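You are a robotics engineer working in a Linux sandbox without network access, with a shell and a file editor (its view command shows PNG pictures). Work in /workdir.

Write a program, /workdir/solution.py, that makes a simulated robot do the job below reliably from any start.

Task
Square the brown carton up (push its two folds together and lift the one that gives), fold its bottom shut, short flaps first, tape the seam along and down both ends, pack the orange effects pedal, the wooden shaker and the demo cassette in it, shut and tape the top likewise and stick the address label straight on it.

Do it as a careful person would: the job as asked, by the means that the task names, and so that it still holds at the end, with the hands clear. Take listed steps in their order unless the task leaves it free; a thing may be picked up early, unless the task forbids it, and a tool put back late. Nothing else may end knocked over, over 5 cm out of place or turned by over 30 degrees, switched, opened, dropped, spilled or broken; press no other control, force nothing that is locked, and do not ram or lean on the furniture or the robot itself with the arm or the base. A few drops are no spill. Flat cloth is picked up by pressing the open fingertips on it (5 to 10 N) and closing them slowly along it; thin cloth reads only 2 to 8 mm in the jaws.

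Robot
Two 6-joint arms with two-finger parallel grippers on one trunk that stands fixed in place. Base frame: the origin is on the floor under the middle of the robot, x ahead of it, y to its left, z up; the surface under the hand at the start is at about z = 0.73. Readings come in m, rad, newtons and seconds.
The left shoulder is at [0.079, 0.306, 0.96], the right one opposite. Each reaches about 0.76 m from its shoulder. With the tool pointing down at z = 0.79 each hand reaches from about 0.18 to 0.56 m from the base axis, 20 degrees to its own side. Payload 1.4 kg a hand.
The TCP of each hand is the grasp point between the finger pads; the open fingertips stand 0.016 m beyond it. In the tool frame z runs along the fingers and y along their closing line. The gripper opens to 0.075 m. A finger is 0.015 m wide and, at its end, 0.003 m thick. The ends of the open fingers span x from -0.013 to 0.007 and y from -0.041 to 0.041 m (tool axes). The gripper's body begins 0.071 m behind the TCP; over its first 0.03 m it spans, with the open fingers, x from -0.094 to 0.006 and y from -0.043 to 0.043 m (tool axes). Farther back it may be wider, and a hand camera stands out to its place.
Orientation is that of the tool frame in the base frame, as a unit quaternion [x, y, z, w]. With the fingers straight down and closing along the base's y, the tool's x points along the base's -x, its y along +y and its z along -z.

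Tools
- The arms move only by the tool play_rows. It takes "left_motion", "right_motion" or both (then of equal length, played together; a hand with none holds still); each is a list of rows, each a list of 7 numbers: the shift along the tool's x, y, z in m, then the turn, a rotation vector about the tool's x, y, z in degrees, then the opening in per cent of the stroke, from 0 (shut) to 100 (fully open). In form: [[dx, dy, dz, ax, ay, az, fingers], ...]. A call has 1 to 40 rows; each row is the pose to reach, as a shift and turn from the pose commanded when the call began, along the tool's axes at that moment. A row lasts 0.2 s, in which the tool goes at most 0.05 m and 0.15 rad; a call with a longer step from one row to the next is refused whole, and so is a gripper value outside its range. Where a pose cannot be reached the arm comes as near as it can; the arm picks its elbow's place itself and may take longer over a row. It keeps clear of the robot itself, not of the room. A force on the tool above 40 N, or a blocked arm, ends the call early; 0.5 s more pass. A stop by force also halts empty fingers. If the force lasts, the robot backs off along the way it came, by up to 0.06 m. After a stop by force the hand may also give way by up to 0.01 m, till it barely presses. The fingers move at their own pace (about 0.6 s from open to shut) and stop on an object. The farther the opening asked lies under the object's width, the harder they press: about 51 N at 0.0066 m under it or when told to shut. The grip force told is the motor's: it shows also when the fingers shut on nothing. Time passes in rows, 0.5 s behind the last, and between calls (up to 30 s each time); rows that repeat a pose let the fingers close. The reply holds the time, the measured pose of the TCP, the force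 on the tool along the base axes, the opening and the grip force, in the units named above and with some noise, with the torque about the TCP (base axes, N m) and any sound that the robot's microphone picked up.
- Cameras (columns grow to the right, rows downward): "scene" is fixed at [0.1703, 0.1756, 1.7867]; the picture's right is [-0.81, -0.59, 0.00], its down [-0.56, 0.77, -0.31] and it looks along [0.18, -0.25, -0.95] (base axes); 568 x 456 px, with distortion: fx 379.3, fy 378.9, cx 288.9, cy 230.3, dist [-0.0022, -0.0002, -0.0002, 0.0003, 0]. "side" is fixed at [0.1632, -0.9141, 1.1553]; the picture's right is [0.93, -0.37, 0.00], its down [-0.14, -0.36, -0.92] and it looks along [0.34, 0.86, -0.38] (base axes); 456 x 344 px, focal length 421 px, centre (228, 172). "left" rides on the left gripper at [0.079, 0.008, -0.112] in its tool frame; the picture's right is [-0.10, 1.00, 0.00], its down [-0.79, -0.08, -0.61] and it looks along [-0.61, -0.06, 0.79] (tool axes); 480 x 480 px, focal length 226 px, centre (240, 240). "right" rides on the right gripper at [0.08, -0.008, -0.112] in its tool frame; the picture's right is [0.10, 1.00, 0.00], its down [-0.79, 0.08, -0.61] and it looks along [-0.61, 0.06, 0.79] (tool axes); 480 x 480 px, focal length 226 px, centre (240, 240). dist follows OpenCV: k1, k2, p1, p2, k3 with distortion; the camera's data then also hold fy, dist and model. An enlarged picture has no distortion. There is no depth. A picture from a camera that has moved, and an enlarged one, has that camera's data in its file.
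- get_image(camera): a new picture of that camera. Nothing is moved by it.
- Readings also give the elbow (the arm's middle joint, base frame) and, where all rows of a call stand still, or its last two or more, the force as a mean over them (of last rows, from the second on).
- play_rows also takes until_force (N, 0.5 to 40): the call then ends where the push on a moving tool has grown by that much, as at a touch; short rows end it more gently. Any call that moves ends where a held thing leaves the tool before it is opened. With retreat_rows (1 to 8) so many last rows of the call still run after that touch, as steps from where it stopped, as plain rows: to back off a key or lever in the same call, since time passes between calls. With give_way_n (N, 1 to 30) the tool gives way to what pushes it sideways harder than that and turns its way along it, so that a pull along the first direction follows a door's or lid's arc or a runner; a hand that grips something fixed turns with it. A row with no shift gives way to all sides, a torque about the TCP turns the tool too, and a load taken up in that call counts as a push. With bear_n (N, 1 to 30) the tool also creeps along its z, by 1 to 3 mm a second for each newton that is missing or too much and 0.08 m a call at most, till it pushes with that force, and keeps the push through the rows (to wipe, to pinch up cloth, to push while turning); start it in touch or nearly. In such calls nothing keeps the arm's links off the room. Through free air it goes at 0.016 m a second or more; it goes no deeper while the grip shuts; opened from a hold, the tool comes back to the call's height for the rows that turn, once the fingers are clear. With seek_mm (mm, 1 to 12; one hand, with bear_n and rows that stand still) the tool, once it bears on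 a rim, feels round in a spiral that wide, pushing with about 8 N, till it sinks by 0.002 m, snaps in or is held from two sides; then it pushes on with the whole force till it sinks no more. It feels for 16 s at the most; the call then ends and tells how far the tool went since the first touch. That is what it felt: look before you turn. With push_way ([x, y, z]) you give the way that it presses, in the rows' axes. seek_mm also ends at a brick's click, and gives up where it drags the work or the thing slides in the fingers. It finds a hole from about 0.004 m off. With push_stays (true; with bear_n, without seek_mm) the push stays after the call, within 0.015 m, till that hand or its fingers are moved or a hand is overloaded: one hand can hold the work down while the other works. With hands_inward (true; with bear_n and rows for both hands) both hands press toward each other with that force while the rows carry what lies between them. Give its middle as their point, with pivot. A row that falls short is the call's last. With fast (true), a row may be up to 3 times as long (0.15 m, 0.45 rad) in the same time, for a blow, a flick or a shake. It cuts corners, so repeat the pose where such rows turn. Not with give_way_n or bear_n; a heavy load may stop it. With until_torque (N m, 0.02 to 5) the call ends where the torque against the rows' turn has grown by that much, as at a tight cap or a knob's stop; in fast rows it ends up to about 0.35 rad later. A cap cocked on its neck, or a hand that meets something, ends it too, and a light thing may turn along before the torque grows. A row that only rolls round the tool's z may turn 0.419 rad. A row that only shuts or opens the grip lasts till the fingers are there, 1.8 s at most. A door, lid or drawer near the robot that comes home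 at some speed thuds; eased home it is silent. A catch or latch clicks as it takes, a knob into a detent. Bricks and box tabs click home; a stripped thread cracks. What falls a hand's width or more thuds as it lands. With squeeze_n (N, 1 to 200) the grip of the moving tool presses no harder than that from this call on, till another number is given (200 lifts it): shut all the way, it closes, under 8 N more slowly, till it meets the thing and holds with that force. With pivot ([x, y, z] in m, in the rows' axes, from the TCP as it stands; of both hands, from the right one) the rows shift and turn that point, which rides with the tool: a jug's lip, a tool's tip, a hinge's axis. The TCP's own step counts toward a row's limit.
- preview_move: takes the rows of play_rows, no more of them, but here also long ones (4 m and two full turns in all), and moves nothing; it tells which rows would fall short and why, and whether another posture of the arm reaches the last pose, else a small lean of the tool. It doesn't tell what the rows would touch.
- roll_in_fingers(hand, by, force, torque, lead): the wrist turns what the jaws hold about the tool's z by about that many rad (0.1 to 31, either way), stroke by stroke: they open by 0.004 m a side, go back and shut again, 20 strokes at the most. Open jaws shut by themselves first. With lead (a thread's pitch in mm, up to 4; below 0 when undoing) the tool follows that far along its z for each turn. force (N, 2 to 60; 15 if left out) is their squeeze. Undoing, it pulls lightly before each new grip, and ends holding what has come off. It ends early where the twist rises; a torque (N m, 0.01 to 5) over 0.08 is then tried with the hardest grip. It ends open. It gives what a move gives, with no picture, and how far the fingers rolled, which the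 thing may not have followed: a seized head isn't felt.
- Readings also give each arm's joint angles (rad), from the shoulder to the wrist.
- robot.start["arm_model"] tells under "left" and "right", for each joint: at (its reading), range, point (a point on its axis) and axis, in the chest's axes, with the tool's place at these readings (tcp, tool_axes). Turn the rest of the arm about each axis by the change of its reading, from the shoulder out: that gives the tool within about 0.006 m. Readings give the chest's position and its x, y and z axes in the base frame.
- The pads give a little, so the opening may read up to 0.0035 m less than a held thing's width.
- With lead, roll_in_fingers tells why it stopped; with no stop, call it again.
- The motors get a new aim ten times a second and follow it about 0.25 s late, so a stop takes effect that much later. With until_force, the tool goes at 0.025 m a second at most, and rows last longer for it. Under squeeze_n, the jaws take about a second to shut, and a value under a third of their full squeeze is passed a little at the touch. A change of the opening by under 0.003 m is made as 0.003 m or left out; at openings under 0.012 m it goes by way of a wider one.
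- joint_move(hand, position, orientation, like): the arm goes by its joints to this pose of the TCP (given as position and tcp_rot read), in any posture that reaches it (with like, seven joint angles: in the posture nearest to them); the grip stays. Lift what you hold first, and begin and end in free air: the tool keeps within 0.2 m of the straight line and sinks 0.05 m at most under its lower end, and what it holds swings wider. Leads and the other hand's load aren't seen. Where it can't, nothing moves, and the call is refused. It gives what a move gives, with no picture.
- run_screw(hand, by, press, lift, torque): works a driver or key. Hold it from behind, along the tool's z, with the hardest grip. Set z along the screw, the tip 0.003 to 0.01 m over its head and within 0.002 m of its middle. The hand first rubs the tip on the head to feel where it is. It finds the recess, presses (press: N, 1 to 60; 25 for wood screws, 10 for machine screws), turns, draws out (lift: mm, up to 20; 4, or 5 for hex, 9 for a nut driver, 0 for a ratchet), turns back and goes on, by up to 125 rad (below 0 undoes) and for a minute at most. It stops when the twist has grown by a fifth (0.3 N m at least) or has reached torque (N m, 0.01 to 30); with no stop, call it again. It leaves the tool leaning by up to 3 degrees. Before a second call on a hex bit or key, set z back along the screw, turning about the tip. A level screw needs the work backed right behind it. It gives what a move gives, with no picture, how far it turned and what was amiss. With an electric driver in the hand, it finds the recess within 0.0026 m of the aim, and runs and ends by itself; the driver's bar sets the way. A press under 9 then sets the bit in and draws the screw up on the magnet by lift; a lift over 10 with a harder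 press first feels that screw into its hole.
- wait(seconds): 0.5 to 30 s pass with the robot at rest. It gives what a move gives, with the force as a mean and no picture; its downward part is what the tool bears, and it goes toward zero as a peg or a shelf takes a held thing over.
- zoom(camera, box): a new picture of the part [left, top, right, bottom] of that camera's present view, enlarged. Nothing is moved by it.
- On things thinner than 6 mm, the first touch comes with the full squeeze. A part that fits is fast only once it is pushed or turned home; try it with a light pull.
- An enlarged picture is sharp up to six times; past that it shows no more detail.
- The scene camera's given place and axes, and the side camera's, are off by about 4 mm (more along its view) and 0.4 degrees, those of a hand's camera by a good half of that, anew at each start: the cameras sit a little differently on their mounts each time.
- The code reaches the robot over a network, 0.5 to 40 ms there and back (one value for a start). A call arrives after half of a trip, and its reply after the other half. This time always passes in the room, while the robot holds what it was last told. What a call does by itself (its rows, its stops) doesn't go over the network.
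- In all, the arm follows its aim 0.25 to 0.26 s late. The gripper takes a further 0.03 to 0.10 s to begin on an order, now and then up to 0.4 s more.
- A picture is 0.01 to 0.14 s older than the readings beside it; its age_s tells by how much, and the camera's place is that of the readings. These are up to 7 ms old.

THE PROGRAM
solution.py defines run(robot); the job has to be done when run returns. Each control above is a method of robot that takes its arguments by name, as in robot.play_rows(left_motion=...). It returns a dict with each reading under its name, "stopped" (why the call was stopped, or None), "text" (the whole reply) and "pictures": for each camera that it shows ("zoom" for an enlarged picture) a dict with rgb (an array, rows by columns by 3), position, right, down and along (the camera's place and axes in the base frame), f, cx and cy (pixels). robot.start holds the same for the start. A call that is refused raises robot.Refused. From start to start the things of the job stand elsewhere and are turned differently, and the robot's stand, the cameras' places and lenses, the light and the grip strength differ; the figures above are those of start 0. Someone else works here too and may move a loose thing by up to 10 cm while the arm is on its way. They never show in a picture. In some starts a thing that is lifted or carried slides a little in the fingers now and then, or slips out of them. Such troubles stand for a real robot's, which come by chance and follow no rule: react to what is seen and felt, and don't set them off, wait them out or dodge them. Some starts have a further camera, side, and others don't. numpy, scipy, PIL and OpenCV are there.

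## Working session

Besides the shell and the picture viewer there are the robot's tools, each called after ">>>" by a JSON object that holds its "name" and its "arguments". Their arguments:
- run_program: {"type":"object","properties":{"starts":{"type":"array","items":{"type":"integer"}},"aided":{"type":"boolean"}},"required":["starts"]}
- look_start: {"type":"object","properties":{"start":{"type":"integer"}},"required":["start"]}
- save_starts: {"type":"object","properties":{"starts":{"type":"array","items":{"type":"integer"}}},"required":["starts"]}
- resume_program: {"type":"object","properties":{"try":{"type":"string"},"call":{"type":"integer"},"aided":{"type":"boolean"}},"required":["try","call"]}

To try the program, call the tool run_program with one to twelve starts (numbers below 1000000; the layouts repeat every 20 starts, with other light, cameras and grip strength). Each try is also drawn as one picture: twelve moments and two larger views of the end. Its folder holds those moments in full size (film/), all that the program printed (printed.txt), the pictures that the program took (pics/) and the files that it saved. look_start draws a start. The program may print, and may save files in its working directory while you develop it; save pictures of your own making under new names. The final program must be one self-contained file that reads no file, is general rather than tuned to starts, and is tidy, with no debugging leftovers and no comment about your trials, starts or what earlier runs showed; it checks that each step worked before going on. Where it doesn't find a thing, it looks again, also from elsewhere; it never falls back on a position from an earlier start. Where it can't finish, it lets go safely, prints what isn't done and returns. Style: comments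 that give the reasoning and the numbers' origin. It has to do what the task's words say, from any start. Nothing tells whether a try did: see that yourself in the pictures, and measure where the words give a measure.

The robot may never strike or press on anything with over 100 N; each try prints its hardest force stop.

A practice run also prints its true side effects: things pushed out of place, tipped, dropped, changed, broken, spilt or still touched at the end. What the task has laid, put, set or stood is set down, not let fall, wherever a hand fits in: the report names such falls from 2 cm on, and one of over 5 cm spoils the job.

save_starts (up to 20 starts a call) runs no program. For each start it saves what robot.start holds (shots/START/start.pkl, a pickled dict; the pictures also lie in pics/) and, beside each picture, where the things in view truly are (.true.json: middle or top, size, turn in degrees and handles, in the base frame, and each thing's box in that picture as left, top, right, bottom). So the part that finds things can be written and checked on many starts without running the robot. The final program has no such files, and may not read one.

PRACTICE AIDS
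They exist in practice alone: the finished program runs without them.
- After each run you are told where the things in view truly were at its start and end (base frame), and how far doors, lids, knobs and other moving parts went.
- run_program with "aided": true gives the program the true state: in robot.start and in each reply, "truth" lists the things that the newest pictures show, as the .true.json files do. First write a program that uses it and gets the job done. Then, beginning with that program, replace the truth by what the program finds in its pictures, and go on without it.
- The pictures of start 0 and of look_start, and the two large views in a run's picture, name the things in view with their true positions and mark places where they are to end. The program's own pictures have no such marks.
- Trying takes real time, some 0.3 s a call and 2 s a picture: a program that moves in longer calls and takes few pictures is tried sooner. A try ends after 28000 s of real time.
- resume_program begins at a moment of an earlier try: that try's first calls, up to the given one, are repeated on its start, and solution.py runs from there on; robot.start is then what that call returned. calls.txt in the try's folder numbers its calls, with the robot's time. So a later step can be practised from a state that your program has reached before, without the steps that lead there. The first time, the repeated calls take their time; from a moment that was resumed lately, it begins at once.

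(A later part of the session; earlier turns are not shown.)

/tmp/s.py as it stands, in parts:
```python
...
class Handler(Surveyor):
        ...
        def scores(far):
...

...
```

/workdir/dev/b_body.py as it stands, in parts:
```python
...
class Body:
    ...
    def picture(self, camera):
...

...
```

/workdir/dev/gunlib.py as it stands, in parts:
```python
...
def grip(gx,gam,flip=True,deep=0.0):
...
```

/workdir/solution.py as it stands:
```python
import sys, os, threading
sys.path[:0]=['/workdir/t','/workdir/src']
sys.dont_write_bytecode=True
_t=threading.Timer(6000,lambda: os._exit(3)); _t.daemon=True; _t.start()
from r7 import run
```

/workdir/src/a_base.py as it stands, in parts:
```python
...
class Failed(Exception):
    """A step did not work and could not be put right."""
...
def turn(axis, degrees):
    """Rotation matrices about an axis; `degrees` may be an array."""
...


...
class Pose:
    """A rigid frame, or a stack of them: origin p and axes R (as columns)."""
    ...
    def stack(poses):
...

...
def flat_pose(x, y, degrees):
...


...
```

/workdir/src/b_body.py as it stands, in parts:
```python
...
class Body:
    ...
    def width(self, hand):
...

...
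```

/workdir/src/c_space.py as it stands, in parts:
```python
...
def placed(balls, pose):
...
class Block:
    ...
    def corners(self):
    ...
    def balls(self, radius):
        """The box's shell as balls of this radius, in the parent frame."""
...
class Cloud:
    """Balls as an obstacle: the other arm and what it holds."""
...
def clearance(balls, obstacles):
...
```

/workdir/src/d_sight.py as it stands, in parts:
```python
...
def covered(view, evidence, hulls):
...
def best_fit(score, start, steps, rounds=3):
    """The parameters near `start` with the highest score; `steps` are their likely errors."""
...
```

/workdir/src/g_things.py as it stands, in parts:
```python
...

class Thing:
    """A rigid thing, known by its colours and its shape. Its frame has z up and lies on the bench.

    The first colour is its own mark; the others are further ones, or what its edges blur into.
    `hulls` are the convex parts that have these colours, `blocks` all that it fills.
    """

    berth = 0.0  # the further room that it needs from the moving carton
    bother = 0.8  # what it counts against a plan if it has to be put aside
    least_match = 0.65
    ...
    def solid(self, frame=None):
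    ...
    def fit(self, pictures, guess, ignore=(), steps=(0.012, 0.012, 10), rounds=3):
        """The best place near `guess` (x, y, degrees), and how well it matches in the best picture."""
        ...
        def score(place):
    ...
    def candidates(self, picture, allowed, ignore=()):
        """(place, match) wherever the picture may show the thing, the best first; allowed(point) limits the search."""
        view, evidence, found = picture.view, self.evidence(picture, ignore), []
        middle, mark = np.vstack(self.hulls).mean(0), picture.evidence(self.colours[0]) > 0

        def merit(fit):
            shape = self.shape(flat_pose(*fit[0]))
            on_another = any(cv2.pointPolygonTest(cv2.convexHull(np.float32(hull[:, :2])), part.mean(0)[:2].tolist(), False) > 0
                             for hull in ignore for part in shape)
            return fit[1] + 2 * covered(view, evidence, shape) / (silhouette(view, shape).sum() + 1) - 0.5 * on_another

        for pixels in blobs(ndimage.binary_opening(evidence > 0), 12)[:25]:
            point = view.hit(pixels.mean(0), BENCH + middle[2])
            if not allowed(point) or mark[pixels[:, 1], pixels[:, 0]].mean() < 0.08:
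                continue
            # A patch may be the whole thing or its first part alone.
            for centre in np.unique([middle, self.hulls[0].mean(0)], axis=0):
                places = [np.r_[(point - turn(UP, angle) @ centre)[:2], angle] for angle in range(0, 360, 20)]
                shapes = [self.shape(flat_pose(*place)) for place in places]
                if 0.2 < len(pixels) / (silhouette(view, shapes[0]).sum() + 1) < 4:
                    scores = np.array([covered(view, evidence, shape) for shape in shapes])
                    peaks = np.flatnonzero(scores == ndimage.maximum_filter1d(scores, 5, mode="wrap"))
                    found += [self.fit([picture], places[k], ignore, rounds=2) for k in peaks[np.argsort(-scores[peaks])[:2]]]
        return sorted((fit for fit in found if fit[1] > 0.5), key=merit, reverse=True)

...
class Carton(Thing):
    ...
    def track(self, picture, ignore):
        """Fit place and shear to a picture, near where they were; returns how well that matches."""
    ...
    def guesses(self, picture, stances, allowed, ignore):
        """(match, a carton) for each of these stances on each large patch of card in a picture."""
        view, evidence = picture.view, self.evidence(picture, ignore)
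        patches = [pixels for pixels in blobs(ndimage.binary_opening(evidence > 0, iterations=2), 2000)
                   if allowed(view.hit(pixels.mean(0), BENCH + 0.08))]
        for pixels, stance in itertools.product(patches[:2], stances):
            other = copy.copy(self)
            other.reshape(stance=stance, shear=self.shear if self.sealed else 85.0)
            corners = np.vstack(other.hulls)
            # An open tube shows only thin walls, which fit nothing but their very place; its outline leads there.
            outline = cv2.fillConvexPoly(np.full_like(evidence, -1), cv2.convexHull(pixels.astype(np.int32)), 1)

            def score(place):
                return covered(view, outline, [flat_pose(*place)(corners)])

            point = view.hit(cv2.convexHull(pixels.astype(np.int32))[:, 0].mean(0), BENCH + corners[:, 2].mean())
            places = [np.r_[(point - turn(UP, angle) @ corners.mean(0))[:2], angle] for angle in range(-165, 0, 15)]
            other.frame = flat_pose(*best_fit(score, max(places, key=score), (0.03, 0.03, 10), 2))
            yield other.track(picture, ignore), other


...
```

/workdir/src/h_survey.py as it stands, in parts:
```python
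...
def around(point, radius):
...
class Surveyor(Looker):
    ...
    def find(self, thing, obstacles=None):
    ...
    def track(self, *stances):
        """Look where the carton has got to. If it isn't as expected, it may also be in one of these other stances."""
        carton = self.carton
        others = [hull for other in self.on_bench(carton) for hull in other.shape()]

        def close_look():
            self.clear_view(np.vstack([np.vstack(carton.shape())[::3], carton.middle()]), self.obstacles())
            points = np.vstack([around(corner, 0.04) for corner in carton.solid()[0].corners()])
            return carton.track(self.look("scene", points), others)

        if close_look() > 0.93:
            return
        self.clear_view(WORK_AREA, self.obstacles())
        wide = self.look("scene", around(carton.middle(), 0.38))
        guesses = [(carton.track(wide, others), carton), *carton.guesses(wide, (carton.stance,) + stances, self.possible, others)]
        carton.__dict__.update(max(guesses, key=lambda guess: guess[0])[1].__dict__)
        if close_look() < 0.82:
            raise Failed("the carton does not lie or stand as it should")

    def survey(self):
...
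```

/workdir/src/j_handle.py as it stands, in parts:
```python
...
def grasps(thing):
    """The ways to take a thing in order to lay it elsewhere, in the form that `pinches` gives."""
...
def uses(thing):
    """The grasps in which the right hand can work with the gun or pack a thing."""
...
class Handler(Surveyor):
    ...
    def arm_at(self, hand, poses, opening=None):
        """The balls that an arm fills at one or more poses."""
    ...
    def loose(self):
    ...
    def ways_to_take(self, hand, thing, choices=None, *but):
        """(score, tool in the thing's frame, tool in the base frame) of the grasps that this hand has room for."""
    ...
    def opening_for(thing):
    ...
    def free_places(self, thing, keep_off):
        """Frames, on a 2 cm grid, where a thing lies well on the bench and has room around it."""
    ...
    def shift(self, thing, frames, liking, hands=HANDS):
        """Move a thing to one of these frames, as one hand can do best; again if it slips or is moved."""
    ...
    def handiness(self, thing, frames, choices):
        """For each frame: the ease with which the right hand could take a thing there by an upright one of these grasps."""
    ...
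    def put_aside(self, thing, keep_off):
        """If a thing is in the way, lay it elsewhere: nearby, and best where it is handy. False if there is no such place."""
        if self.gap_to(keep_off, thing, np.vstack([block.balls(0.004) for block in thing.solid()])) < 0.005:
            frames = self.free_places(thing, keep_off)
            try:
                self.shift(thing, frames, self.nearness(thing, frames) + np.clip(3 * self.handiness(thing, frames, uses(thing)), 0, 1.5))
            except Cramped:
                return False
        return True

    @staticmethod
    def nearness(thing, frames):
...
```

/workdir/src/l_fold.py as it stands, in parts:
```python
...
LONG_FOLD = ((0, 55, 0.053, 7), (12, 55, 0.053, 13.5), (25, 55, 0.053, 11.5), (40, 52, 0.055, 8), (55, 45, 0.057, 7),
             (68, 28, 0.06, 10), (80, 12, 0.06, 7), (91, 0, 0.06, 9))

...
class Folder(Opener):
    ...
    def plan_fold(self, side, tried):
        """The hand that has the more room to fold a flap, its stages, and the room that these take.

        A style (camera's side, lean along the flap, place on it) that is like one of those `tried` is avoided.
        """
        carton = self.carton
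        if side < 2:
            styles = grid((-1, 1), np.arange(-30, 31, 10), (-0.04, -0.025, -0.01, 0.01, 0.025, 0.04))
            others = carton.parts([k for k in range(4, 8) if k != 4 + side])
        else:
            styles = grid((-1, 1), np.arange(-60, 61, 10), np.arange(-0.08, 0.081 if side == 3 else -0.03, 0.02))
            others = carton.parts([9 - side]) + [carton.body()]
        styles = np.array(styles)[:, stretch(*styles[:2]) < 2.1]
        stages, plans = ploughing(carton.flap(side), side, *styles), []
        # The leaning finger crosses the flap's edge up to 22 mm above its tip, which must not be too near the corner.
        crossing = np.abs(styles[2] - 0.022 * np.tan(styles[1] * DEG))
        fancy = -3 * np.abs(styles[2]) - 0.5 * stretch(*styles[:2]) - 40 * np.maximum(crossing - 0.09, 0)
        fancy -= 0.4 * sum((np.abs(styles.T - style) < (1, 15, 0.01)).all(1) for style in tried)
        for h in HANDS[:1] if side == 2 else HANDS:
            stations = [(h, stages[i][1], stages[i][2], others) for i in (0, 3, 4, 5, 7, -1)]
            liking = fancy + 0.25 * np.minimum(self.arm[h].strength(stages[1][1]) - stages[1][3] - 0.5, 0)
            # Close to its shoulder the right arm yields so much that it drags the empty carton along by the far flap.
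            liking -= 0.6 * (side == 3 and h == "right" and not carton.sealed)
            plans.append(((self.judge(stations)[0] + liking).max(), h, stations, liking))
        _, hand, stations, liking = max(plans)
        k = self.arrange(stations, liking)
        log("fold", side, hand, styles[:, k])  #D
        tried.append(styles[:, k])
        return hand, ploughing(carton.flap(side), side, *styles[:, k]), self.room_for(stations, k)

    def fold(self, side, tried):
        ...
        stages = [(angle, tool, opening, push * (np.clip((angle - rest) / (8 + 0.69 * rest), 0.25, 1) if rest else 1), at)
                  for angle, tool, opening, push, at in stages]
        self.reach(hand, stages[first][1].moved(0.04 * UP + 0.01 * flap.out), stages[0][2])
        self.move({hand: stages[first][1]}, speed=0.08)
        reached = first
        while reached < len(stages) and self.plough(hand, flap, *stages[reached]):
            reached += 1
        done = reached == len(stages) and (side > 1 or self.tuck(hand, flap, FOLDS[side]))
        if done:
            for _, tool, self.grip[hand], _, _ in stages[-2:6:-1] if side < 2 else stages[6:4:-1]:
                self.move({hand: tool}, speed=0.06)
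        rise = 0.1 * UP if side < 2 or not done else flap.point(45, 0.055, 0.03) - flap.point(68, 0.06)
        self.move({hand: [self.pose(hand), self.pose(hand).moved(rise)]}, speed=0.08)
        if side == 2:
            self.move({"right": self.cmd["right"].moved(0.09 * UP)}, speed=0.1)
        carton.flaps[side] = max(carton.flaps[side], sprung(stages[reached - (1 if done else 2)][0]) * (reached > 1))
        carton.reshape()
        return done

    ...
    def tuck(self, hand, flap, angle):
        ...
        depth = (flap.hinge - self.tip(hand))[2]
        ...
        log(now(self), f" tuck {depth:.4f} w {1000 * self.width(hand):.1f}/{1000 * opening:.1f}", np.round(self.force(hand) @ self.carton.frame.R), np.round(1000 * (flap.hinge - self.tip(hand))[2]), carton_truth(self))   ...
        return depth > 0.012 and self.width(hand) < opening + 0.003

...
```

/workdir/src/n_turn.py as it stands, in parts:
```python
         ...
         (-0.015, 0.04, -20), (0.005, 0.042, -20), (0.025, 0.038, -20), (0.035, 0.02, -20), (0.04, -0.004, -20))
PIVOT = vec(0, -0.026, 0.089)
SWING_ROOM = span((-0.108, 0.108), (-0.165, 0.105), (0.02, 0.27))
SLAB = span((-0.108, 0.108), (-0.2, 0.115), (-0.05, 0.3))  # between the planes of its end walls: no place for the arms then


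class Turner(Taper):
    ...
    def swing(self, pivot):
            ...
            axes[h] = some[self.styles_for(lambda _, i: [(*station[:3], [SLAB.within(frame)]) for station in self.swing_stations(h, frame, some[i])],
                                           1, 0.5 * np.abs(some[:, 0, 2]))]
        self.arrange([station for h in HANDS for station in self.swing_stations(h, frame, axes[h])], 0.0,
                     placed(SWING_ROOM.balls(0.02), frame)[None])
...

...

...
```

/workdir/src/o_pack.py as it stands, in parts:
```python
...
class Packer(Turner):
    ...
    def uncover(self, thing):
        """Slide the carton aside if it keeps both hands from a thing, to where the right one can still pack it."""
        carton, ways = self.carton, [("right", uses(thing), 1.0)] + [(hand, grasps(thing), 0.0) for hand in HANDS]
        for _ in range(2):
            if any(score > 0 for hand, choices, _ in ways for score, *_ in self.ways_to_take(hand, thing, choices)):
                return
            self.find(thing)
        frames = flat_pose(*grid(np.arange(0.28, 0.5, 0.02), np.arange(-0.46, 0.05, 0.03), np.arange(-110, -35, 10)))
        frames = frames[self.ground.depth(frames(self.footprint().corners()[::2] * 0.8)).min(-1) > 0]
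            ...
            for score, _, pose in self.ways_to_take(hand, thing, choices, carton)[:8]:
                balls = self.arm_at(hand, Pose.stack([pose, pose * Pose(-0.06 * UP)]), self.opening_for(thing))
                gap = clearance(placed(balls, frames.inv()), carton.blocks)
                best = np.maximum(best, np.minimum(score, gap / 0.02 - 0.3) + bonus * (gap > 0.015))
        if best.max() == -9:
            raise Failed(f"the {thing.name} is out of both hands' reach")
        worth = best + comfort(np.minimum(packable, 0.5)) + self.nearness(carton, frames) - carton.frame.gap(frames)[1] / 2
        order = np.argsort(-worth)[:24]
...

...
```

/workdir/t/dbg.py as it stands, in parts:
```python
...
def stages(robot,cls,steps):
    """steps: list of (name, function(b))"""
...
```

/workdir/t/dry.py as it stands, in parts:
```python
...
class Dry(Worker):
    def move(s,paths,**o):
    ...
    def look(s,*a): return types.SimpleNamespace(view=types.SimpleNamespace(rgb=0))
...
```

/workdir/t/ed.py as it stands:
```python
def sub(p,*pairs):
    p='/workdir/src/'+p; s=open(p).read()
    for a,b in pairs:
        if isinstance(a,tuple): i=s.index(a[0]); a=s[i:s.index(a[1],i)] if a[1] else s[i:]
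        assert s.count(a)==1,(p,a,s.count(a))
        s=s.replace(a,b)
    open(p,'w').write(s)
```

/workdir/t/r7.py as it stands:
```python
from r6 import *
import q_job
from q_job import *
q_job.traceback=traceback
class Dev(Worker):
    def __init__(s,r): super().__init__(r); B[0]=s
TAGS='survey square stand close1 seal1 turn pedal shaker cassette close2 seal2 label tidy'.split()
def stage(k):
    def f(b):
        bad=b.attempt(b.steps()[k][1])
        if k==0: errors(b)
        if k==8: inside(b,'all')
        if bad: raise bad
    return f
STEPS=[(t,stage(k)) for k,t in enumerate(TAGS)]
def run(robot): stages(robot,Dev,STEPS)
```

```bash
cd /workdir/t; cat > e50.py <<'EOF'
from ed import sub
sub('l_fold.py',
("""        if done:
            for _, tool, self.grip[hand], _, _ in stages[-2:6:-1] if side < 2 else stages[6:4:-1]:
                self.move({hand: tool}, speed=0.06)
""","""        # Jaws that are astride a short flap and its wall go back the way they came, or they would take the carton along.
        for _, tool, self.grip[hand], _, _ in stages[7:min(reached, len(stages) - 1)][::-1] if side < 2 else stages[6:4:-1] * done:
            self.move({hand: tool}, speed=0.06)
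"""),
("self.width(hand) < opening + 0.003","self.width(hand) < opening + 0.0045"),
("(68, 28, 0.06, 10)","(68, 28, 0.06, 8.5)"),
("liking -= 0.6 * (side == 3 and h == \"right\" and not carton.sealed)","liking -= (1 + len(tried) / 2) * (side == 3 and h == \"right\" and not carton.sealed)"),
)
sub('n_turn.py',
("""                                           1, 0.5 * np.abs(some[:, 0, 2]))]
""","""                                           1, some[..., 2] @ SWING_AIM[h])]
"""),
("""PIVOT = vec(0, -0.026, 0.089)
""","""PIVOT = vec(0, -0.026, 0.089)
# How much each hand likes to point which way. The left one rolls: square to the wall, its fingertips would walk off their spot.
SWING_AIM = {"left": 4 * vec(0.83, -0.3, -0.47), "right": 0.5 * vec(-1, 0, 0)}
"""),
)
sub('g_things.py',
("""            places = [np.r_[(point - turn(UP, angle) @ corners.mean(0))[:2], angle] for angle in range(-165, 0, 15)]
            other.frame = flat_pose(*best_fit(score, max(places, key=score), (0.03, 0.03, 10), 2))
            yield other.track(picture, ignore), other
""","""            places = [np.r_[(point - turn(UP, angle) @ corners.mean(0))[:2], angle] for angle in range(-180, 0, 15)]
            for k in peaks([score(place) for place in places], 3):
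                guess = copy.copy(other)
                guess.frame = flat_pose(*best_fit(score, places[k], (0.03, 0.03, 10), 2))
                yield guess.track(picture, ignore), guess
"""),
("""                    scores = np.array([covered(view, evidence, shape) for shape in shapes])
                    peaks = np.flatnonzero(scores == ndimage.maximum_filter1d(scores, 5, mode="wrap"))
                    found += [self.fit([picture], places[k], ignore, rounds=2) for k in peaks[np.argsort(-scores[peaks])[:2]]]
""","""                    scores = [covered(view, evidence, shape) for shape in shapes]
                    found += [self.fit([picture], places[k], ignore, rounds=2) for k in peaks(scores, 5)]
"""),
("""class Thing:
""","""def peaks(scores, width):
    \"\"\"The two highest peaks of scores that go round in a circle.\"\"\"
    tops = np.flatnonzero(scores == ndimage.maximum_filter1d(scores, width, mode="wrap"))
    return sorted(tops, key=lambda k: -scores[k])[:2]


class Thing:
"""),
("(match, a carton) for each of these stances on each large patch of card in a picture.","(match, a carton) for these stances on each large patch of card in a picture."),
)
sub('h_survey.py',
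("""            points = np.vstack([around(corner, 0.04) for corner in carton.solid()[0].corners()])
            return carton.track(self.look("scene", points), others)

        if close_look() > 0.93:
            return
""","""            return self.look("scene", np.vstack([around(corner, 0.04) for corner in carton.solid()[0].corners()]))

        if carton.track(close_look(), others) > 0.93:
            return
"""),
("""        guesses = [(carton.track(wide, others), carton), *carton.guesses(wide, (carton.stance,) + stances, self.possible, others)]
        carton.__dict__.update(max(guesses, key=lambda guess: guess[0])[1].__dict__)
        if close_look() < 0.82:
            raise Failed("the carton does not lie or stand as it should")
""","""        guesses = [(carton.track(wide, others), copy.copy(carton)), *carton.guesses(wide, (carton.stance,) + stances, self.possible, others)]
        rough, likeliest = max(guesses, key=lambda guess: guess[0])
        carton.__dict__.update(likeliest.__dict__)
        close = close_look()
        fits = [(guess.track(close, others), guess) for match, guess in guesses if match > rough - 0.12]
        match, best = max(fits, key=lambda fit: fit[0])
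        carton.__dict__.update(best.__dict__)
        if match < 0.82:
            raise Failed("the carton does not lie or stand as it should")
"""),
)
sub('o_pack.py',
('''        """Slide the carton aside if it keeps both hands from a thing, to where the right one can still pack it."""
        carton, ways = self.carton, [("right", uses(thing), 1.0)] + [(hand, grasps(thing), 0.0) for hand in HANDS]
        for _ in range(2):
            if any(score > 0 for hand, choices, _ in ways for score, *_ in self.ways_to_take(hand, thing, choices)):
                return
            self.find(thing)
        frames =''','''        """Clear the way to a thing that neither hand can get at: of loose things, and then of the carton."""
        ways = [("right", uses(thing), 1.0)] + [(hand, grasps(thing), 0.0) for hand in HANDS]
        others = [other for other in self.loose() if other is not thing]

        def best_way(*but):
            found = [(score, hand, pose) for hand, choices, _ in ways for score, _, pose in self.ways_to_take(hand, thing, choices, *but)]
            return max(found, key=lambda way: way[0], default=(-9, None, None))

        for _ in range(2):
            if best_way()[0] > 0:
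                return
            self.find(thing)
        past_carton, ideal = best_way(*others), best_way(self.carton, *others)
        if ideal[1] is None:
            raise Failed(f"the {thing.name} is out of both hands' reach")
        enough = min(0, ideal[0] - 0.3)
        room = [Cloud("arms", self.taking_room(thing, *(past_carton if past_carton[0] > enough else ideal)[1:]))]
        for other in others:
            if not self.put_aside(other, room + self.zone):
                self.put_aside(other, room)
        if best_way()[0] <= enough:
            self.draw_off(thing, ways)

    def taking_room(self, thing, hand, pose):
        return self.arm_at(hand, Pose.stack([pose, pose * Pose(-0.06 * UP)]), self.opening_for(thing))

    def draw_off(self, thing, ways):
        """Slide the carton off a thing, to where the right hand can still pack it."""
        carton = self.carton
        frames ='''),
("""                balls = self.arm_at(hand, Pose.stack([pose, pose * Pose(-0.06 * UP)]), self.opening_for(thing))
                gap = clearance(placed(balls, frames.inv()), carton.blocks)
""","""                gap = clearance(placed(self.taking_room(thing, hand, pose), frames.inv()), carton.blocks)
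"""),
("""        if best.max() == -9:
            raise Failed(f"the {thing.name} is out of both hands' reach")
        worth""","""        worth"""),
)
sub('j_handle.py',
("""            frames = self.free_places(thing, keep_off)
            try:
                self.shift(thing, frames, self.nearness(thing, frames) + np.clip(3 * self.handiness(thing, frames, uses(thing)), 0, 1.5))
""","""            frames = self.free_places(thing, keep_off)
            neighbours = [block for other in self.loose() if other is not thing for block in other.solid()]
            apart = np.minimum(clearance(placed(thing.blocks[0].balls(0.015), frames), neighbours), 0.05)  # room for the jaws
            handy = np.clip(3 * self.handiness(thing, frames, uses(thing)), 0, 1.5)
            try:
                self.shift(thing, frames, self.nearness(thing, frames) + handy + 10 * apart)
"""),
)
EOF
PYTHONPATH=. python3 e50.py && PYTHONPATH=. python3 p23.py; cat r2.py | head -60; sed -n 120,130p ../src/c_space.py
```

```text
from dbg import *
from k_open import *
import g_things
_tr=Carton.track
def tr(self,picture,ignore):
    if self is not B[0].carton: return _tr(self,picture,ignore)
    m=_tr(self,picture,ignore); b=B[0]
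    log(now(b),'track',round(m,2),np.round(place_of(self.frame),3),round(self.shear),np.round(self.flaps),'| true',carton_truth(b),terr(b))
    k=f'trk{b.robot._n+OFF[0]:03d}'; keep(k,(picture.view,b.tints['scene'],picture.hidden,ignore,copy.copy(self),b.state.get('truth'))); save(k,drawn(picture.view,self.shape()))
    return m
def terr(b):
    t=[t for t in b.state.get('truth') or [] if t['name']=='brown carton']
    if not t or b.carton.stance=='flat': return ''
    d=min((b.carton.parts([k])[0].frame.p-t[0]['centre'] for k in (2,3)),key=np.linalg.norm)
    return f"err {np.round(d*1000)} {wrap(bearing(b.carton.frame.R[:,0])-t[0]['yaw'],180):.1f}"
Carton.track=tr
B=[None]
class Dev(Opener):
    def __init__(s,r): super().__init__(r); B[0]=s
def survey(b): b.survey(); errors(b)
def stand(b):
    x=min(0.44,b.carton.frame.p[0]+0.03); b.stand_up(flat_pose(x,-0.2,-80))
def run(robot): stages(robot,Dev,[('survey',survey),('square',Opener.square),('stand',stand)])
        return in_parts(lambda some: gaps(some, obstacles).min(-1), balls, size=1 + 100000 // balls.shape[1])
    return gaps(balls, obstacles).min(-1)


def orientations(most=70, step=10, rolls=24):
    """A grid of tool axes that lean up to `most` degrees from straight down."""
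    leans = [turn(heading(azimuth), lean) for lean in np.arange(0, most + 1, step)
             for azimuth in np.linspace(0, 360, max(1, round(360 * sin(lean) / step)), endpoint=False)]
    upright = aim(-UP, heading(np.arange(rolls) * 360 / rolls))
    return (np.array(leans)[:, None] @ upright).reshape(-1, 3, 3)
Traceback (most recent call last):
  File "/workdir/t/p23.py", line 1, in <module>
    from ckl import *
  File "/workdir/t/ckl.py", line 1, in <module>
    from off import *
  File "/workdir/t/off.py", line 3, in <module>
    from f_look import *
  File "/workdir/src/f_look.py", line 1, in <module>
    from e_sizes import *
  File "/workdir/src/e_sizes.py", line 1, in <module>
    from d_sight import *
  File "/workdir/src/d_sight.py", line 1, in <module>
    from c_space import *
  File "/workdir/src/c_space.py", line 1, in <module>
    from b_body import *
  File "/workdir/src/b_body.py", line 1, in <module>
    from a_base import *
  File "/workdir/src/a_base.py", line 6, in <module>
    import cv2
ModuleNotFoundError: No module named 'cv2'
```

```bash
cd /workdir/t; echo $PYTHONPATH; time python3 p23.py; grep -n "def track" -A28 ../src/h_survey.py; grep -n "track" r7.py dry.py | head
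```

```text
107_start21 [568. 453.]
standing 0.94 (464,-159,-91) -> 0.85 (463,-159,-92)
lying 0.69 (475,-200,-178) -> 0.61 (475,-200,-178)
105_start43 [568. 453.]
standing 0.89 (417,-198,-89) -> 0.7 (417,-198,-89)
standing 0.67 (417,-201,-156) -> 0.59 (417,-201,-156)
lying 0.72 (433,-248,-178) -> 0.63 (433,-248,-178)
lying 0.96 (458,-198,-85) -> 0.96 (458,-199,-86)
standing 0.21 (551,424,-162) -> 0.0 (551,424,-162)
standing 0.05 (529,439,-103) -> 0.0 (529,439,-103)
lying 0.08 (566,409,-159) -> 0.0 (566,409,-159)
lying 0.07 (574,438,-92) -> 0.0 (574,438,-92)
105_start43 [568. 453.]
standing 0.89 (418,-197,-89) -> 0.71 (418,-197,-89)
standing 0.67 (418,-201,-154) -> 0.59 (418,-201,-154)
lying 0.96 (458,-200,-85) -> 0.96 (458,-199,-86)
lying 0.72 (434,-240,-163) -> 0.64 (434,-240,-163)
standing 0.1 (529,441,-110) -> 0.0 (529,441,-110)
lying 0.19 (535,384,179) -> 0.0 (535,384,179)
lying 0.14 (557,434,-111) -> 0.0 (557,434,-111)
104:    def track(self, *stances):
105-        """Look where the carton has got to. If it isn't as expected, it may also be in one of these other stances."""
106-        carton = self.carton
107-        others = [hull for other in self.on_bench(carton) for hull in other.shape()]
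108-
109-        def close_look():
110-            self.clear_view(np.vstack([np.vstack(carton.shape())[::3], carton.middle()]), self.obstacles())
111-            return self.look("scene", np.vstack([around(corner, 0.04) for corner in carton.solid()[0].corners()]))
112-
113-        if carton.track(close_look(), others) > 0.93:
114-            return
115-        self.clear_view(WORK_AREA, self.obstacles())
116-        wide = self.look("scene", around(carton.middle(), 0.38))
117-        guesses = [(carton.track(wide, others), copy.copy(carton)), *carton.guesses(wide, (carton.stance,) + stances, self.possible, others)]
118-        rough, likeliest = max(guesses, key=lambda guess: guess[0])
119-        carton.__dict__.update(likeliest.__dict__)
120-        close = close_look()
121-        fits = [(guess.track(close, others), guess) for match, guess in guesses if match > rough - 0.12]
122-        match, best = max(fits, key=lambda fit: fit[0])
123-        carton.__dict__.update(best.__dict__)
124-        if match < 0.82:
125-            raise Failed("the carton does not lie or stand as it should")
126-
127-    def survey(self):
128-        """Calibrate arms and cameras on the flat carton, then find everything."""
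129-        flat = self.carton
130-        for h in HANDS:
131-            self.park(h, [UNKNOWN] + self.ground.blocks, WORK_AREA)
132-        self.move({h: [0.0] for h in HANDS})
real	0m5.964s
user	0m6.082s
sys	0m0.052s
```

```bash
cd /workdir/t; grep -n "def best_fit" -A16 ../src/*.py; cat > e51.py <<'EOF'
from ed import sub
sub('g_things.py',
("""            places = [np.r_[(point - turn(UP, angle) @ corners.mean(0))[:2], angle] for angle in range(-180, 0, 15)]
            for k in peaks([score(place) for place in places], 3):
                guess = copy.copy(other)
                guess.frame = flat_pose(*best_fit(score, places[k], (0.03, 0.03, 10), 2))
                yield guess.track(picture, ignore), guess
""","""            for angle in (-150, -110, -70, -30):
                place, guess = np.r_[(point - turn(UP, angle) @ corners.mean(0))[:2], angle], copy.copy(other)
                guess.frame = flat_pose(*best_fit(score, place, (0.03, 0.03, 10), 2))
                yield guess.track(picture, ignore), guess
"""),
("""                    scores = [covered(view, evidence, shape) for shape in shapes]
                    found += [self.fit([picture], places[k], ignore, rounds=2) for k in peaks(scores, 5)]
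""","""                    scores = np.array([covered(view, evidence, shape) for shape in shapes])
                    peaks = np.flatnonzero(scores == ndimage.maximum_filter1d(scores, 5, mode="wrap"))
                    found += [self.fit([picture], places[k], ignore, rounds=2) for k in peaks[np.argsort(-scores[peaks])[:2]]]
"""),
("""def peaks(scores, width):
    \"\"\"The two highest peaks of scores that go round in a circle.\"\"\"
    tops = np.flatnonzero(scores == ndimage.maximum_filter1d(scores, width, mode="wrap"))
    return sorted(tops, key=lambda k: -scores[k])[:2]


""",""),
)
EOF
python3 e51.py;  time python3 p23.py
```

```text
../src/d_sight.py:77:def best_fit(score, start, steps, rounds=3):
../src/d_sight.py-78-    """The parameters near `start` with the highest score; `steps` are their likely errors."""
../src/d_sight.py-79-    x, steps = np.array(start, float), np.array(steps, float)
../src/d_sight.py-80-    for size in 0.35 ** np.arange(rounds):
../src/d_sight.py-81-        simplex = np.vstack([0 * x, np.eye(len(x))]) - 1 / (len(x) + 1)
../src/d_sight.py-82-        simplex[0] = 0
../src/d_sight.py-83-        found = optimize.minimize(lambda d: -score(x + d * steps * size), 0 * x, method="Nelder-Mead",
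../src/d_sight.py-84-                                  options=dict(initial_simplex=simplex, xatol=0.06, fatol=1e9, maxfev=60 * len(x)))
../src/d_sight.py-85-        x = x + found.x * steps * size
../src/d_sight.py-86-    return x
../src/d_sight.py-87-
../src/d_sight.py-88-
../src/d_sight.py-89-def agreement(view, evidence, hulls):
../src/d_sight.py-90-    """How well a shape matches, from 0 to 1: it has the colour inside its outline and lacks it just outside.
../src/d_sight.py-91-
../src/d_sight.py-92-    A shape with less than half of its outline in sight matches the less for it.
../src/d_sight.py-93-    """
107_start21 [568. 453.]
standing 0.64 (460,-160,-155) -> 0.6 (460,-160,-155)
standing 0.94 (465,-159,-91) -> 0.85 (463,-159,-91)
standing 0.94 (465,-158,-92) -> 0.84 (462,-159,-91)
standing 0.94 (466,-157,-92) -> 0.84 (463,-159,-91)
lying 0.69 (475,-196,-170) -> 0.62 (475,-196,-170)
lying 0.97 (507,-158,-93) -> 0.96 (508,-159,-93)
lying 0.97 (508,-158,-93) -> 0.96 (507,-159,-93)
lying 0.97 (507,-158,-93) -> 0.96 (507,-159,-92)
105_start43 [568. 453.]
standing 0.67 (417,-201,-156) -> 0.59 (417,-201,-156)
standing 0.89 (417,-198,-89) -> 0.7 (417,-198,-89)
standing 0.89 (417,-199,-89) -> 0.7 (417,-199,-89)
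standing 0.89 (417,-198,-89) -> 0.7 (417,-198,-89)
lying 0.72 (436,-242,-164) -> 0.63 (436,-242,-164)
lying 0.96 (458,-199,-85) -> 0.96 (458,-198,-85)
lying 0.96 (458,-199,-86) -> 0.96 (458,-199,-86)
lying 0.96 (458,-198,-85) -> 0.96 (458,-199,-86)
standing 0.21 (551,424,-162) -> 0.0 (551,424,-162)
standing 0.05 (531,442,-115) -> 0.0 (531,442,-115)
standing 0.07 (530,438,-92) -> 0.0 (530,438,-92)
standing 0.2 (532,482,-63) -> 0.0 (532,482,-63)
lying 0.21 (560,396,-171) -> 0.0 (560,396,-171)
lying 0.14 (560,435,-113) -> 0.0 (560,435,-113)
lying 0.04 (564,437,-102) -> 0.0 (564,437,-102)
lying 0.07 (572,438,-90) -> 0.0 (572,438,-90)
105_start43 [568. 453.]
standing 0.67 (418,-201,-154) -> 0.59 (418,-201,-154)
standing 0.89 (418,-199,-89) -> 0.71 (418,-199,-89)
standing 0.88 (417,-198,-89) -> 0.71 (417,-198,-89)
standing 0.67 (417,-201,21) -> 0.59 (417,-201,21)
lying 0.72 (435,-241,-164) -> 0.63 (435,-241,-164)
lying 0.96 (458,-200,-85) -> 0.96 (458,-199,-85)
lying 0.96 (458,-199,-85) -> 0.96 (458,-199,-85)
lying 0.96 (458,-200,-85) -> 0.96 (458,-199,-85)
standing 0.26 (550,416,-174) -> 0.0 (550,416,-174)
standing 0.1 (530,440,-113) -> 0.0 (530,440,-113)
standing 0.22 (526,439,-96) -> 0.0 (526,439,-96)
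standing 0.23 (528,438,-93) -> 0.0 (528,438,-93)
lying 0.11 (553,393,-173) -> 0.0 (553,393,-173)
lying 0.1 (559,433,-110) -> 0.0 (559,433,-110)
lying 0.05 (560,436,-104) -> 0.0 (560,436,-104)
lying 0.1 (557,434,-111) -> 0.0 (557,434,-111)
real	0m12.580s
user	0m12.729s
sys	0m0.056s
```

```bash
cd /workdir; tail -50 runs/107_start21/log.txt | cut -c1-220; cat t/dbg.py | sed -n 1,80p
```

```text
[476 t=880] taken effects pedal left 0.0397 [ 0.26 -0.17 -0.95]
confirm effects pedal 0.76 [ 1.6  3.5 -2.2]
[495 t=911] taken effects pedal right 0.0394 [ 0.28  0.   -0.96]
stow effects pedal -5 0.202 0.61 [0.21 0.27 0.33 0.37 0.44 0.53]
confirm carton 0.99 [ 2.8 -0.  -1. ]
[502 t=922]   !! stopped in row 4 (right hand): the force on the tool passed its limit at 41 N (the readings are from after the
TROUBLE                                             ~~~~~~~~~^^^^^^^^^^^^^^^^^^^
  File "/workdir/src/o_pack.py", line 17, in pack
    return self.stow(thing)
           ~~~~~~~~~^^^^^^^
  File "/workdir/src/o_pack.py", line 56, in stow
    self.glide({"right": pose.moved(error)}, speed=0.07, hold=1)
    ~~~~~~~~~~^^^^^^^^^^^^^^^^^^^^^^^^^^^^^^^^^^^^^^^^^^^^^^^^^^
  File "/workdir/src/b_body.py", line 122, in glide
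    raise (Slipped if "held thing" in stopped else Failed)(f"a move was stopped: {stopped}")
a_base.Failed: a move was stopped: stopped in row 4 (right hand): the force on the tool passed its limit at 41 N (the readings are from after the stop); the commanded pose is now the measured one

resync right 0.017 0.01
[513 t=944] track 0.97 [   0.5     -0.164 -117.138] 89 [0. 0. 0. 0.] | true th=89 bbf=90 fbf=90 rbf=90 [0.502, -0.165, 0.885] -118 180 err [-4. -1.  0.] 0.9
confirm effects pedal 0.95 [-13.7 -58.9   3. ]
shift effects pedal left 2.51 [ 0.4282  0.0347 17.3857] [ 0.42  0.1  15.  ]
confirm effects pedal 0.89 [ 0.1  1.1 -0. ]
[529 t=972] taken effects pedal left 0.0397 [ 0.  0. -1.]
confirm effects pedal 0.67 [ 0.5  3.8 -1.8]
[545 t=995] taken effects pedal right 0.0397 [ 0.28  0.   -0.96]
stow effects pedal -5 0.202 0.6 [0.21 0.27 0.32 0.37 0.43 0.52]
confirm carton 0.97 [ 2.4  1.3 -0.7]
[552 t=1008]   !! stopped in row 4 (right hand): the force on the tool passed its limit at 42 N (the readings are from after the
TROUBLE                                             ~~~~~~~~~^^^^^^^^^^^^^^^^^^^
  File "/workdir/src/o_pack.py", line 17, in pack
    return self.stow(thing)
           ~~~~~~~~~^^^^^^^
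  File "/workdir/src/o_pack.py", line 56, in stow
    self.glide({"right": pose.moved(error)}, speed=0.07, hold=1)
    ~~~~~~~~~~^^^^^^^^^^^^^^^^^^^^^^^^^^^^^^^^^^^^^^^^^^^^^^^^^^
  File "/workdir/src/b_body.py", line 122, in glide
    raise (Slipped if "held thing" in stopped else Failed)(f"a move was stopped: {stopped}")
a_base.Failed: a move was stopped: stopped in row 4 (right hand): the force on the tool passed its limit at 42 N (the readings are from after the stop); the commanded pose is now the measured one

.py", line 17, in pack
    return self.stow(thing)
           ~~~~~~~~~^^^^^^^
  File "/workdir/src/o_pack.py", line 56, in stow
    self.glide({"right": pose.moved(error)}, speed=0.07, hold=1)
    ~~~~~~~~~~^^^^^^^^^^^^^^^^^^^^^^^^^^^^^^^^^^^^^^^^^^^^^^^^^^
  File "/workdir/src/b_body.py", line 122, in glide
    raise (Slipped if "held thing" in stopped else Failed)(f"a move was stopped: {stopped}")
a_base.Failed: a move was stopped: stopped in row 4 (right hand): the force on the tool passed its limit at 42 N (the readings are from after the stop); the commanded pose is now the measured one

[553 t=1008] peek failed th=89 bbf=90 fbf=90 lbf=91 rbf=90 ltf=5 [0.503, -0.166, 0.885] -118 180
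import pickle, os, json, glob, types, traceback, time
from h_survey import *
from PIL import Image
np.set_printoptions(precision=4,suppress=True,linewidth=200)
_log=None
def log(*a):
    global _log
    if _log is None: _log=open('log.txt','a')
    print(*a,file=_log); _log.flush()
import builtins; builtins.log=log
OFF=[0]; TRUTH={}; SHOTS=[]
def now(b): return f"[{OFF[0]+b.robot._n-1} t={b.state['t']:.0f}]"
def st(b,h,tag=''):
    P=b.pose(h); e=P.p-b.cmd[h].p
    log(now(b),f"{tag} {h}: tip",np.round(P(0,0,TIP)*1000).astype(int),'lag',np.round(e*1000).astype(int),'F',b.force(h),'w',b.width(h))
def carton_truth(b):
    T=b.state.get('truth') or []
    c=[t for t in T if t['name']=='brown carton']
    sh=lambda n:''.join(w[0] for w in n.split()[2:])
    A={sh(t['name']):t['now'] for t in T if 'now' in t and 'carton' in t['name']}
    th=A.get('lw',A.get('rw',180-A.get('bw',999)))
    return f'th={th:.0f} '+' '.join(f"{k}={A[k]:.0f}" for k in sorted(A,key=lambda k:k[::-1]) if k[-1]=='f' and abs(A[k])>1.5)+' '+' '.join(f"{t['centre']} {t['yaw']:.0f} {t['tilt']}" for t in c)
builtins.st=st; builtins.now=now; builtins.carton_truth=carton_truth
def peek(b,tag='',X=None,r=0.22,cam='side'):
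    """a picture for my own eyes, and the carton's true state"""
    P=b.robot.start.get('pictures',{}) if not hasattr(b,'allcams') else b.allcams
    if cam not in P: cam='scene'
    X=b.things['carton'].middle() if X is None else X
    v=View(P[cam]); u=v.pixel(X); k=r*v.f[0]/v.pose.inv()(X)[2]
    try:
        r=b.call('zoom',camera=cam,box=np.clip([u[0]-k,u[1]-k*.8,u[0]+k,u[1]+k*.8],0,np.r_[v.size,v.size]).tolist())
        n=OFF[0]+b.robot._n-1; save(f'pk{n:03d}',r['pictures']['zoom']['rgb']); open('peeks.txt','a').write(f'{n:03d} {tag}\n')
    except b.robot.Refused as e: log('zoom refused')
    log(now(b),'peek',tag,carton_truth(b))
builtins.peek=peek
_call=Body.call
def _spy(self,name,**a):
    r=_call(self,name,**a)
    for t in r.get('truth') or []: TRUTH[t['name']]=t
    if r.get('stopped'): log(now(self),"  !!",r['stopped'][:110])
    if name=='play_rows' and not r.get('stopped') and re.search('short|near as|clear of',r['text']): log(now(self),'  !!',[l[:200] for l in r['text'].split('\n') if re.search('short|near as|clear of',l)])
    H=[l for l in r.get('text','').split('\n') if 'sound' in l or 'microphone' in l]
    if H: log(now(self),'  !! heard:',H)
    return r
Body.call=_spy
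_dev=Looker.develop
def _develop(self,camera,data):
    p=_dev(self,camera,data); self.last=p; return p
Looker.develop=_develop
def keep(name,obj): pickle.dump(obj,open(name+'.pkl','wb'))
def drawn(view,hulls,im=None,col=(255,0,255)):
    im=view.rgb.copy() if im is None else im
    for h in hulls: cv2.polylines(im,[cv2.convexHull((view.pixel(h).clip(-5e3,5e3)*16).round().astype(np.int32))],True,col,1,cv2.LINE_AA,4)
    return im
def save(name,rgb): Image.fromarray(np.ascontiguousarray(rgb)).save(name+'.png')
NAMES={'effects pedal':('orange effects pedal',90),'shaker':('wooden shaker',90),'cassette':('demo cassette',0),'label':('address label',90),'tape gun':('tape gun',0)}
def errors(b):
    out=[]
    for k,(v,o) in NAMES.items():
        t=b.things[k]; x=[t for n,t in TRUTH.items() if v in n and 'centre' in t]
        if x and t.frame is not None: out.append(f"{k[:3]} {np.round((t.frame.p[:2]-x[0]['centre'][:2])*1000)} {wrap(bearing(t.frame.R[:,0])-x[0]['yaw']-o,180):.1f}")
    log('errors',*out)
def key(state): return '%.2f_%.4f_%.4f'%(state['t'],sum(state['left_position']),sum(state['right_position']))
def stages(robot,cls,steps):
    """steps: list of (name, function(b))"""
    done=None
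    if robot.start['t']>0:
        num=lambda k: np.array([float(x) for x in k.split('_')])
        far=lambda f: np.abs((num(os.path.basename(f)[:-4])-num(key(robot.start)))*(1,300,300)).sum()
        f=min(glob.glob('/workdir/ck/*.pkl'),key=far); log('resume',f,key(robot.start))
        d,start,done,OFF[0]=pickle.load(open(f,'rb'))
        b=cls(types.SimpleNamespace(start=start)); d.pop("trunk"); d.pop("loose",0); b.__dict__.update(d); b.robot=robot
        if not all(hasattr(z,"name") and z.name!="work" for z in b.zone): b.zone=[]
        b.state.update({k:v for k,v in robot.start.items() if k!='pictures'})
    else:
        start=dict(robot.start); b=cls(robot); b.allcams=start['pictures']
    names=[n for n,_ in steps]
    for name,s in steps[names.index(done)+1 if done else 0:]:
        t0=time.time()
        try: s(b)
```

```bash
cd /workdir/t; nproc; (timeout 400 python3 dry.py 16 1 > /tmp/d1.txt 2>&1 & timeout 400 python3 dry.py 9 13 > /tmp/d2.txt 2>&1; wait); cat /tmp/d1.txt /tmp/d2.txt | cut -c1-200 | tail -40; cat r7.py; cat ../go.sh
```

```text
2
   !! out of reach ['left'] -0.18
1:0 ok 94s 166MB |square spread0.06,0.04,0 |stand @(420,-200,-58) |seal1 pe gun:r3.97->(480,-500,45) |turn @(409,-205,-58) |pedal  pedal:r3.12->(460,80,15) |cassette ssette:r2.07->(340,40,-45) |tidy p
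16:0 ok 114s 179MB |square pe gun:r2.76->(240,-600,-90) ssette:r4.63->(540,-180,-75) drag->(330,-271,-58) spread0.06,0.0,-12 |stand @(380,-240,-66) |seal1 pe gun:r3.94->(260,-600,45) |turn [arr 0.17] 
9:0 ok 96s 166MB |square spread0.09,0.0,-12 |stand @(400,-220,-62) |seal1 pe gun:r3.97->(420,-580,30) |turn @(388,-224,-62) |cassette ssette:r2.24->(280,-400,-75) |close2 drag->(440,-200,-58) |tidy pe
   !! out of reach ['left'] -0.17
13:0 ok 106s 179MB |square pe gun:r3.06->(540,-540,30) ssette:r3.91->(240,-480,90) drag->(342,-202,-71) spread0.0,0.04,0 |stand @(420,-200,-58) |seal1 pe gun:r3.8->(540,-540,-90) |turn @(409,-205,-58)
from r6 import *
import q_job
from q_job import *
q_job.traceback=traceback
class Dev(Worker):
    def __init__(s,r): super().__init__(r); B[0]=s
TAGS='survey square stand close1 seal1 turn pedal shaker cassette close2 seal2 label tidy'.split()
def stage(k):
    def f(b):
        bad=b.attempt(b.steps()[k][1])
        if k==0: errors(b)
        if k==8: inside(b,'all')
        if bad: raise bad
    return f
STEPS=[(t,stage(k)) for k,t in enumerate(TAGS)]
def run(robot): stages(robot,Dev,STEPS)
#!/bin/bash
# go.sh module [seconds] : make solution.py a stub that runs t/<module>.run, with a watchdog
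cat > /workdir/solution.py <<EOT
import sys, os, threading
sys.path[:0]=['/workdir/t','/workdir/src']
sys.dont_write_bytecode=True
_t=threading.Timer(${2:-1500},lambda: os._exit(3)); _t.daemon=True; _t.start()
from $1 import run
EOT
```

```bash
cd /workdir/t; V=1 timeout 400 python3 dry.py 1 2>&1 | grep -B6 -A3 "out of reach" | cut -c1-200; grep -n "out of reach" -B8 dry.py
```

```text
     fold 0 right [  1.    -10.      0.025]
     arrange 15 0.38 1.1 [1.0, 0.58, 0.38, 0.98, 1.0, 1.0]
     fold 2 left [-1.   30.   -0.08]
     arrange 451 0.54 1.23 [0.54, 0.64]
     arrange 115 0.29 1.03 [1.0, 0.81, 0.29, 0.38, 0.63, 0.63]
     fold 3 left [  1.   -30.     0.06]
   !! out of reach ['left'] -0.18
     places [  0.42  -0.2  -58.  ] [1.07 1.07]
     places [  0.44  -0.18 -58.  ] [1.13 0.22]
   seal1
```

```bash
cd /workdir/t; grep -n "out of reach" -B8 -A6 *.py | head -50; sed -n 75,166p ../src/b_body.py
```

```text
ckl.py-6-    k=[l.split() for l in open(d+'/marks.txt') if l.split()[0]==name][-1][2]
ckl.py-7-    d,start,_,_=pickle.load(open(f'/workdir/ck/{k}.pkl','rb'))
ckl.py-8-    b=cls(types.SimpleNamespace(start=start)); d.pop("trunk"); d.pop("loose",0); b.__dict__.update(d)
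ckl.py-9-    def play(rows,options):
ckl.py-10-        for h in rows[-1]: b.cmd[h],b.grip[h]=rows[-1][h]
ckl.py-11-        setq(b,{h:b.arm[h].solve(b.cmd[h])[0] for h in HANDS})
ckl.py-12-        for h in HANDS: b.state[h+'_grip_width']=b.grip[h] if h not in b.held else 0.022
ckl.py-13-        m=min(b.arm[h].solve(Pose.stack([r[h][0] for r in rows]))[1].min() for h in rows[0])
ckl.py:14:        if m<0: print('   !! out of reach',list(rows[0]),round(m,2))
ckl.py-15-    b.play=play; b.wait=lambda *a:None; b.track=lambda *a:None; b.confirm=lambda *a:True; b.find=lambda *a:None
ckl.py-16-    return b
ckl.py-17-def pic(b,run,name,cam='scene'):
ckl.py-18-    import json; from PIL import Image
ckl.py-19-    d=sorted(glob.glob(f'/workdir/runs/{run}*'))[0]; j=json.load(open(f'{d}/pics/{name}.json')); j['rgb']=np.array(Image.open(f'{d}/pics/{name}.png').convert('RGB'))
ckl.py-20-    return b.develop(cam,j)

    def force(self, hand):
        return np.array(self.state[hand + "_force"])

    def width(self, hand):
        return self.state[hand + "_grip_width"]

    def view(self, camera, data):
        mount = self.mounts[camera]
        return View(data, self.correction(camera, self.joints(camera), mount) if camera in HANDS else mount)

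    def wait(self, seconds=0.5):
        self.call("wait", seconds=seconds)

    def move(self, paths, speed=0.15, spin=35.0, hold=0, **options):
        """Lead the hands through their lists of poses (m/s, degrees/s); both keep in step.

        A number in a list is a new opening in m. Returns why the move was stopped, or None.
        """
        paths = {h: list(p) if isinstance(p, (list, tuple)) else [p] for h, p in paths.items()}
        now = {h: (self.cmd[h], self.grip[h]) for h in paths}
        rows = []
        for k in range(max(len(p) for p in paths.values())):
            goal, count = dict(now), 1
            for h, path in paths.items():
                if k < len(path) and isinstance(path[k], Pose):
                    goal[h] = (path[k], now[h][1])
                    far, angle = now[h][0].gap(path[k])
                    # A row lasts 0.2 s and may go 0.05 m and 0.15 rad, of which the correction may take a little.
                    count = max(count, int(np.ceil(max(far / min(0.2 * speed, 0.045),
                                                       angle / min(0.2 * spin * DEG, 0.135)) - 1e-6)))
                elif k < len(path):
                    goal[h] = (now[h][0], float(np.clip(path[k], 0, 0.075)))
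            rows += [{h: (now[h][0].toward(goal[h][0], i / count), goal[h][1]) for h in paths}
                     for i in range(1, count + 1)]
            now = goal
        rows += [now] * hold
        for first in range(0, len(rows), 40):
            stopped = self.play(rows[first:first + 40], options)
            if stopped:
                return stopped
        return None

    def glide(self, paths, **options):
        """A move that nothing should stop."""
        stopped = self.move(paths, **options)
        if stopped:
            raise (Slipped if "held thing" in stopped else Failed)(f"a move was stopped: {stopped}")

    def motions(self, rows):
        """Rows of {hand: (pose, opening)} as the robot takes them."""
        motions = {}
        for h in rows[0]:
            poses = Pose.stack([self.cmd[h]] + [row[h][0] for row in rows])
            told = self.correction(h, self.arm[h].solve(poses)[0]).inv() * poses
            steps = told[0].inv() * told[1:]
            openings = [row[h][1] / 0.00075 for row in rows]
            motions[h + "_motion"] = np.column_stack([steps.p, rotvec(steps.R) / DEG, np.clip(openings, 0, 100)]).tolist()
        return motions

    def allowed(self, paths):
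        """Whether the robot would let the hands go through these equally long lists of poses."""
        rows = [{h: (pose, self.grip[h]) for h, pose in zip(paths, poses)} for poses in zip(*paths.values())]
        return "fall short" not in self.robot.preview_move(**self.motions(rows))["text"]

    def play(self, rows, options):
        """Play up to 40 rows, and work out where the robot's commands have been left."""
        before = {h: self.pose(h) for h in HANDS}
        reply = self.call("play_rows", **self.motions(rows), **options)
        stopped = reply["stopped"]
        found = re.search(r"row (\d+)", stopped or "")
        last = min(int(found.group(1)), len(rows)) if found else len(rows)
        if stopped and "now the measured one" in reply["text"]:
            self.cmd = {h: self.pose(h) if h in rows[0] else before[h] for h in HANDS}
            self.grip.update({h: opening for h, (_, opening) in rows[last - 1].items()})
            return stopped
        for h in rows[0]:
            way, self.grip[h] = [self.cmd[h]] + [row[h][0] for row in rows], rows[last - 1][h][1]
            short = re.search(h + r" hand out of reach[^:]*: row ([\d, ]+) \(row \d+: the arm would meet[^;]*; short by ([\d.]+)", reply["text"])
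            missed = [int(row) for row in short.group(1).split(",")] if short else []
            if stopped:
                # The command is left on the stopped row's line, as far along as the tool got.
                k, line = last, way[last].p - way[last - 1].p
                share = np.clip((self.pose(h).p - way[k - 1].p) @ line / max(line @ line, 1e-8), -3, 1)
            elif last in missed:
                # Keeping clear of the robot itself, it stays behind on the first row that it couldn't finish.
                k = min(row for row in missed if set(range(row, last)) <= set(missed))
                share = max(1 - float(short.group(2)) / max(way[k - 1].gap(way[k])[0], 1e-4), 0) * (k == missed[0])
            else:
                k, share = last, 1.0
            self.cmd[h] = way[k] if share == 1 else way[k - 1].toward(way[k], float(share))
        return stopped
```

```bash
cd /workdir; ./go.sh r7 6000
```

```text
(no output)
```

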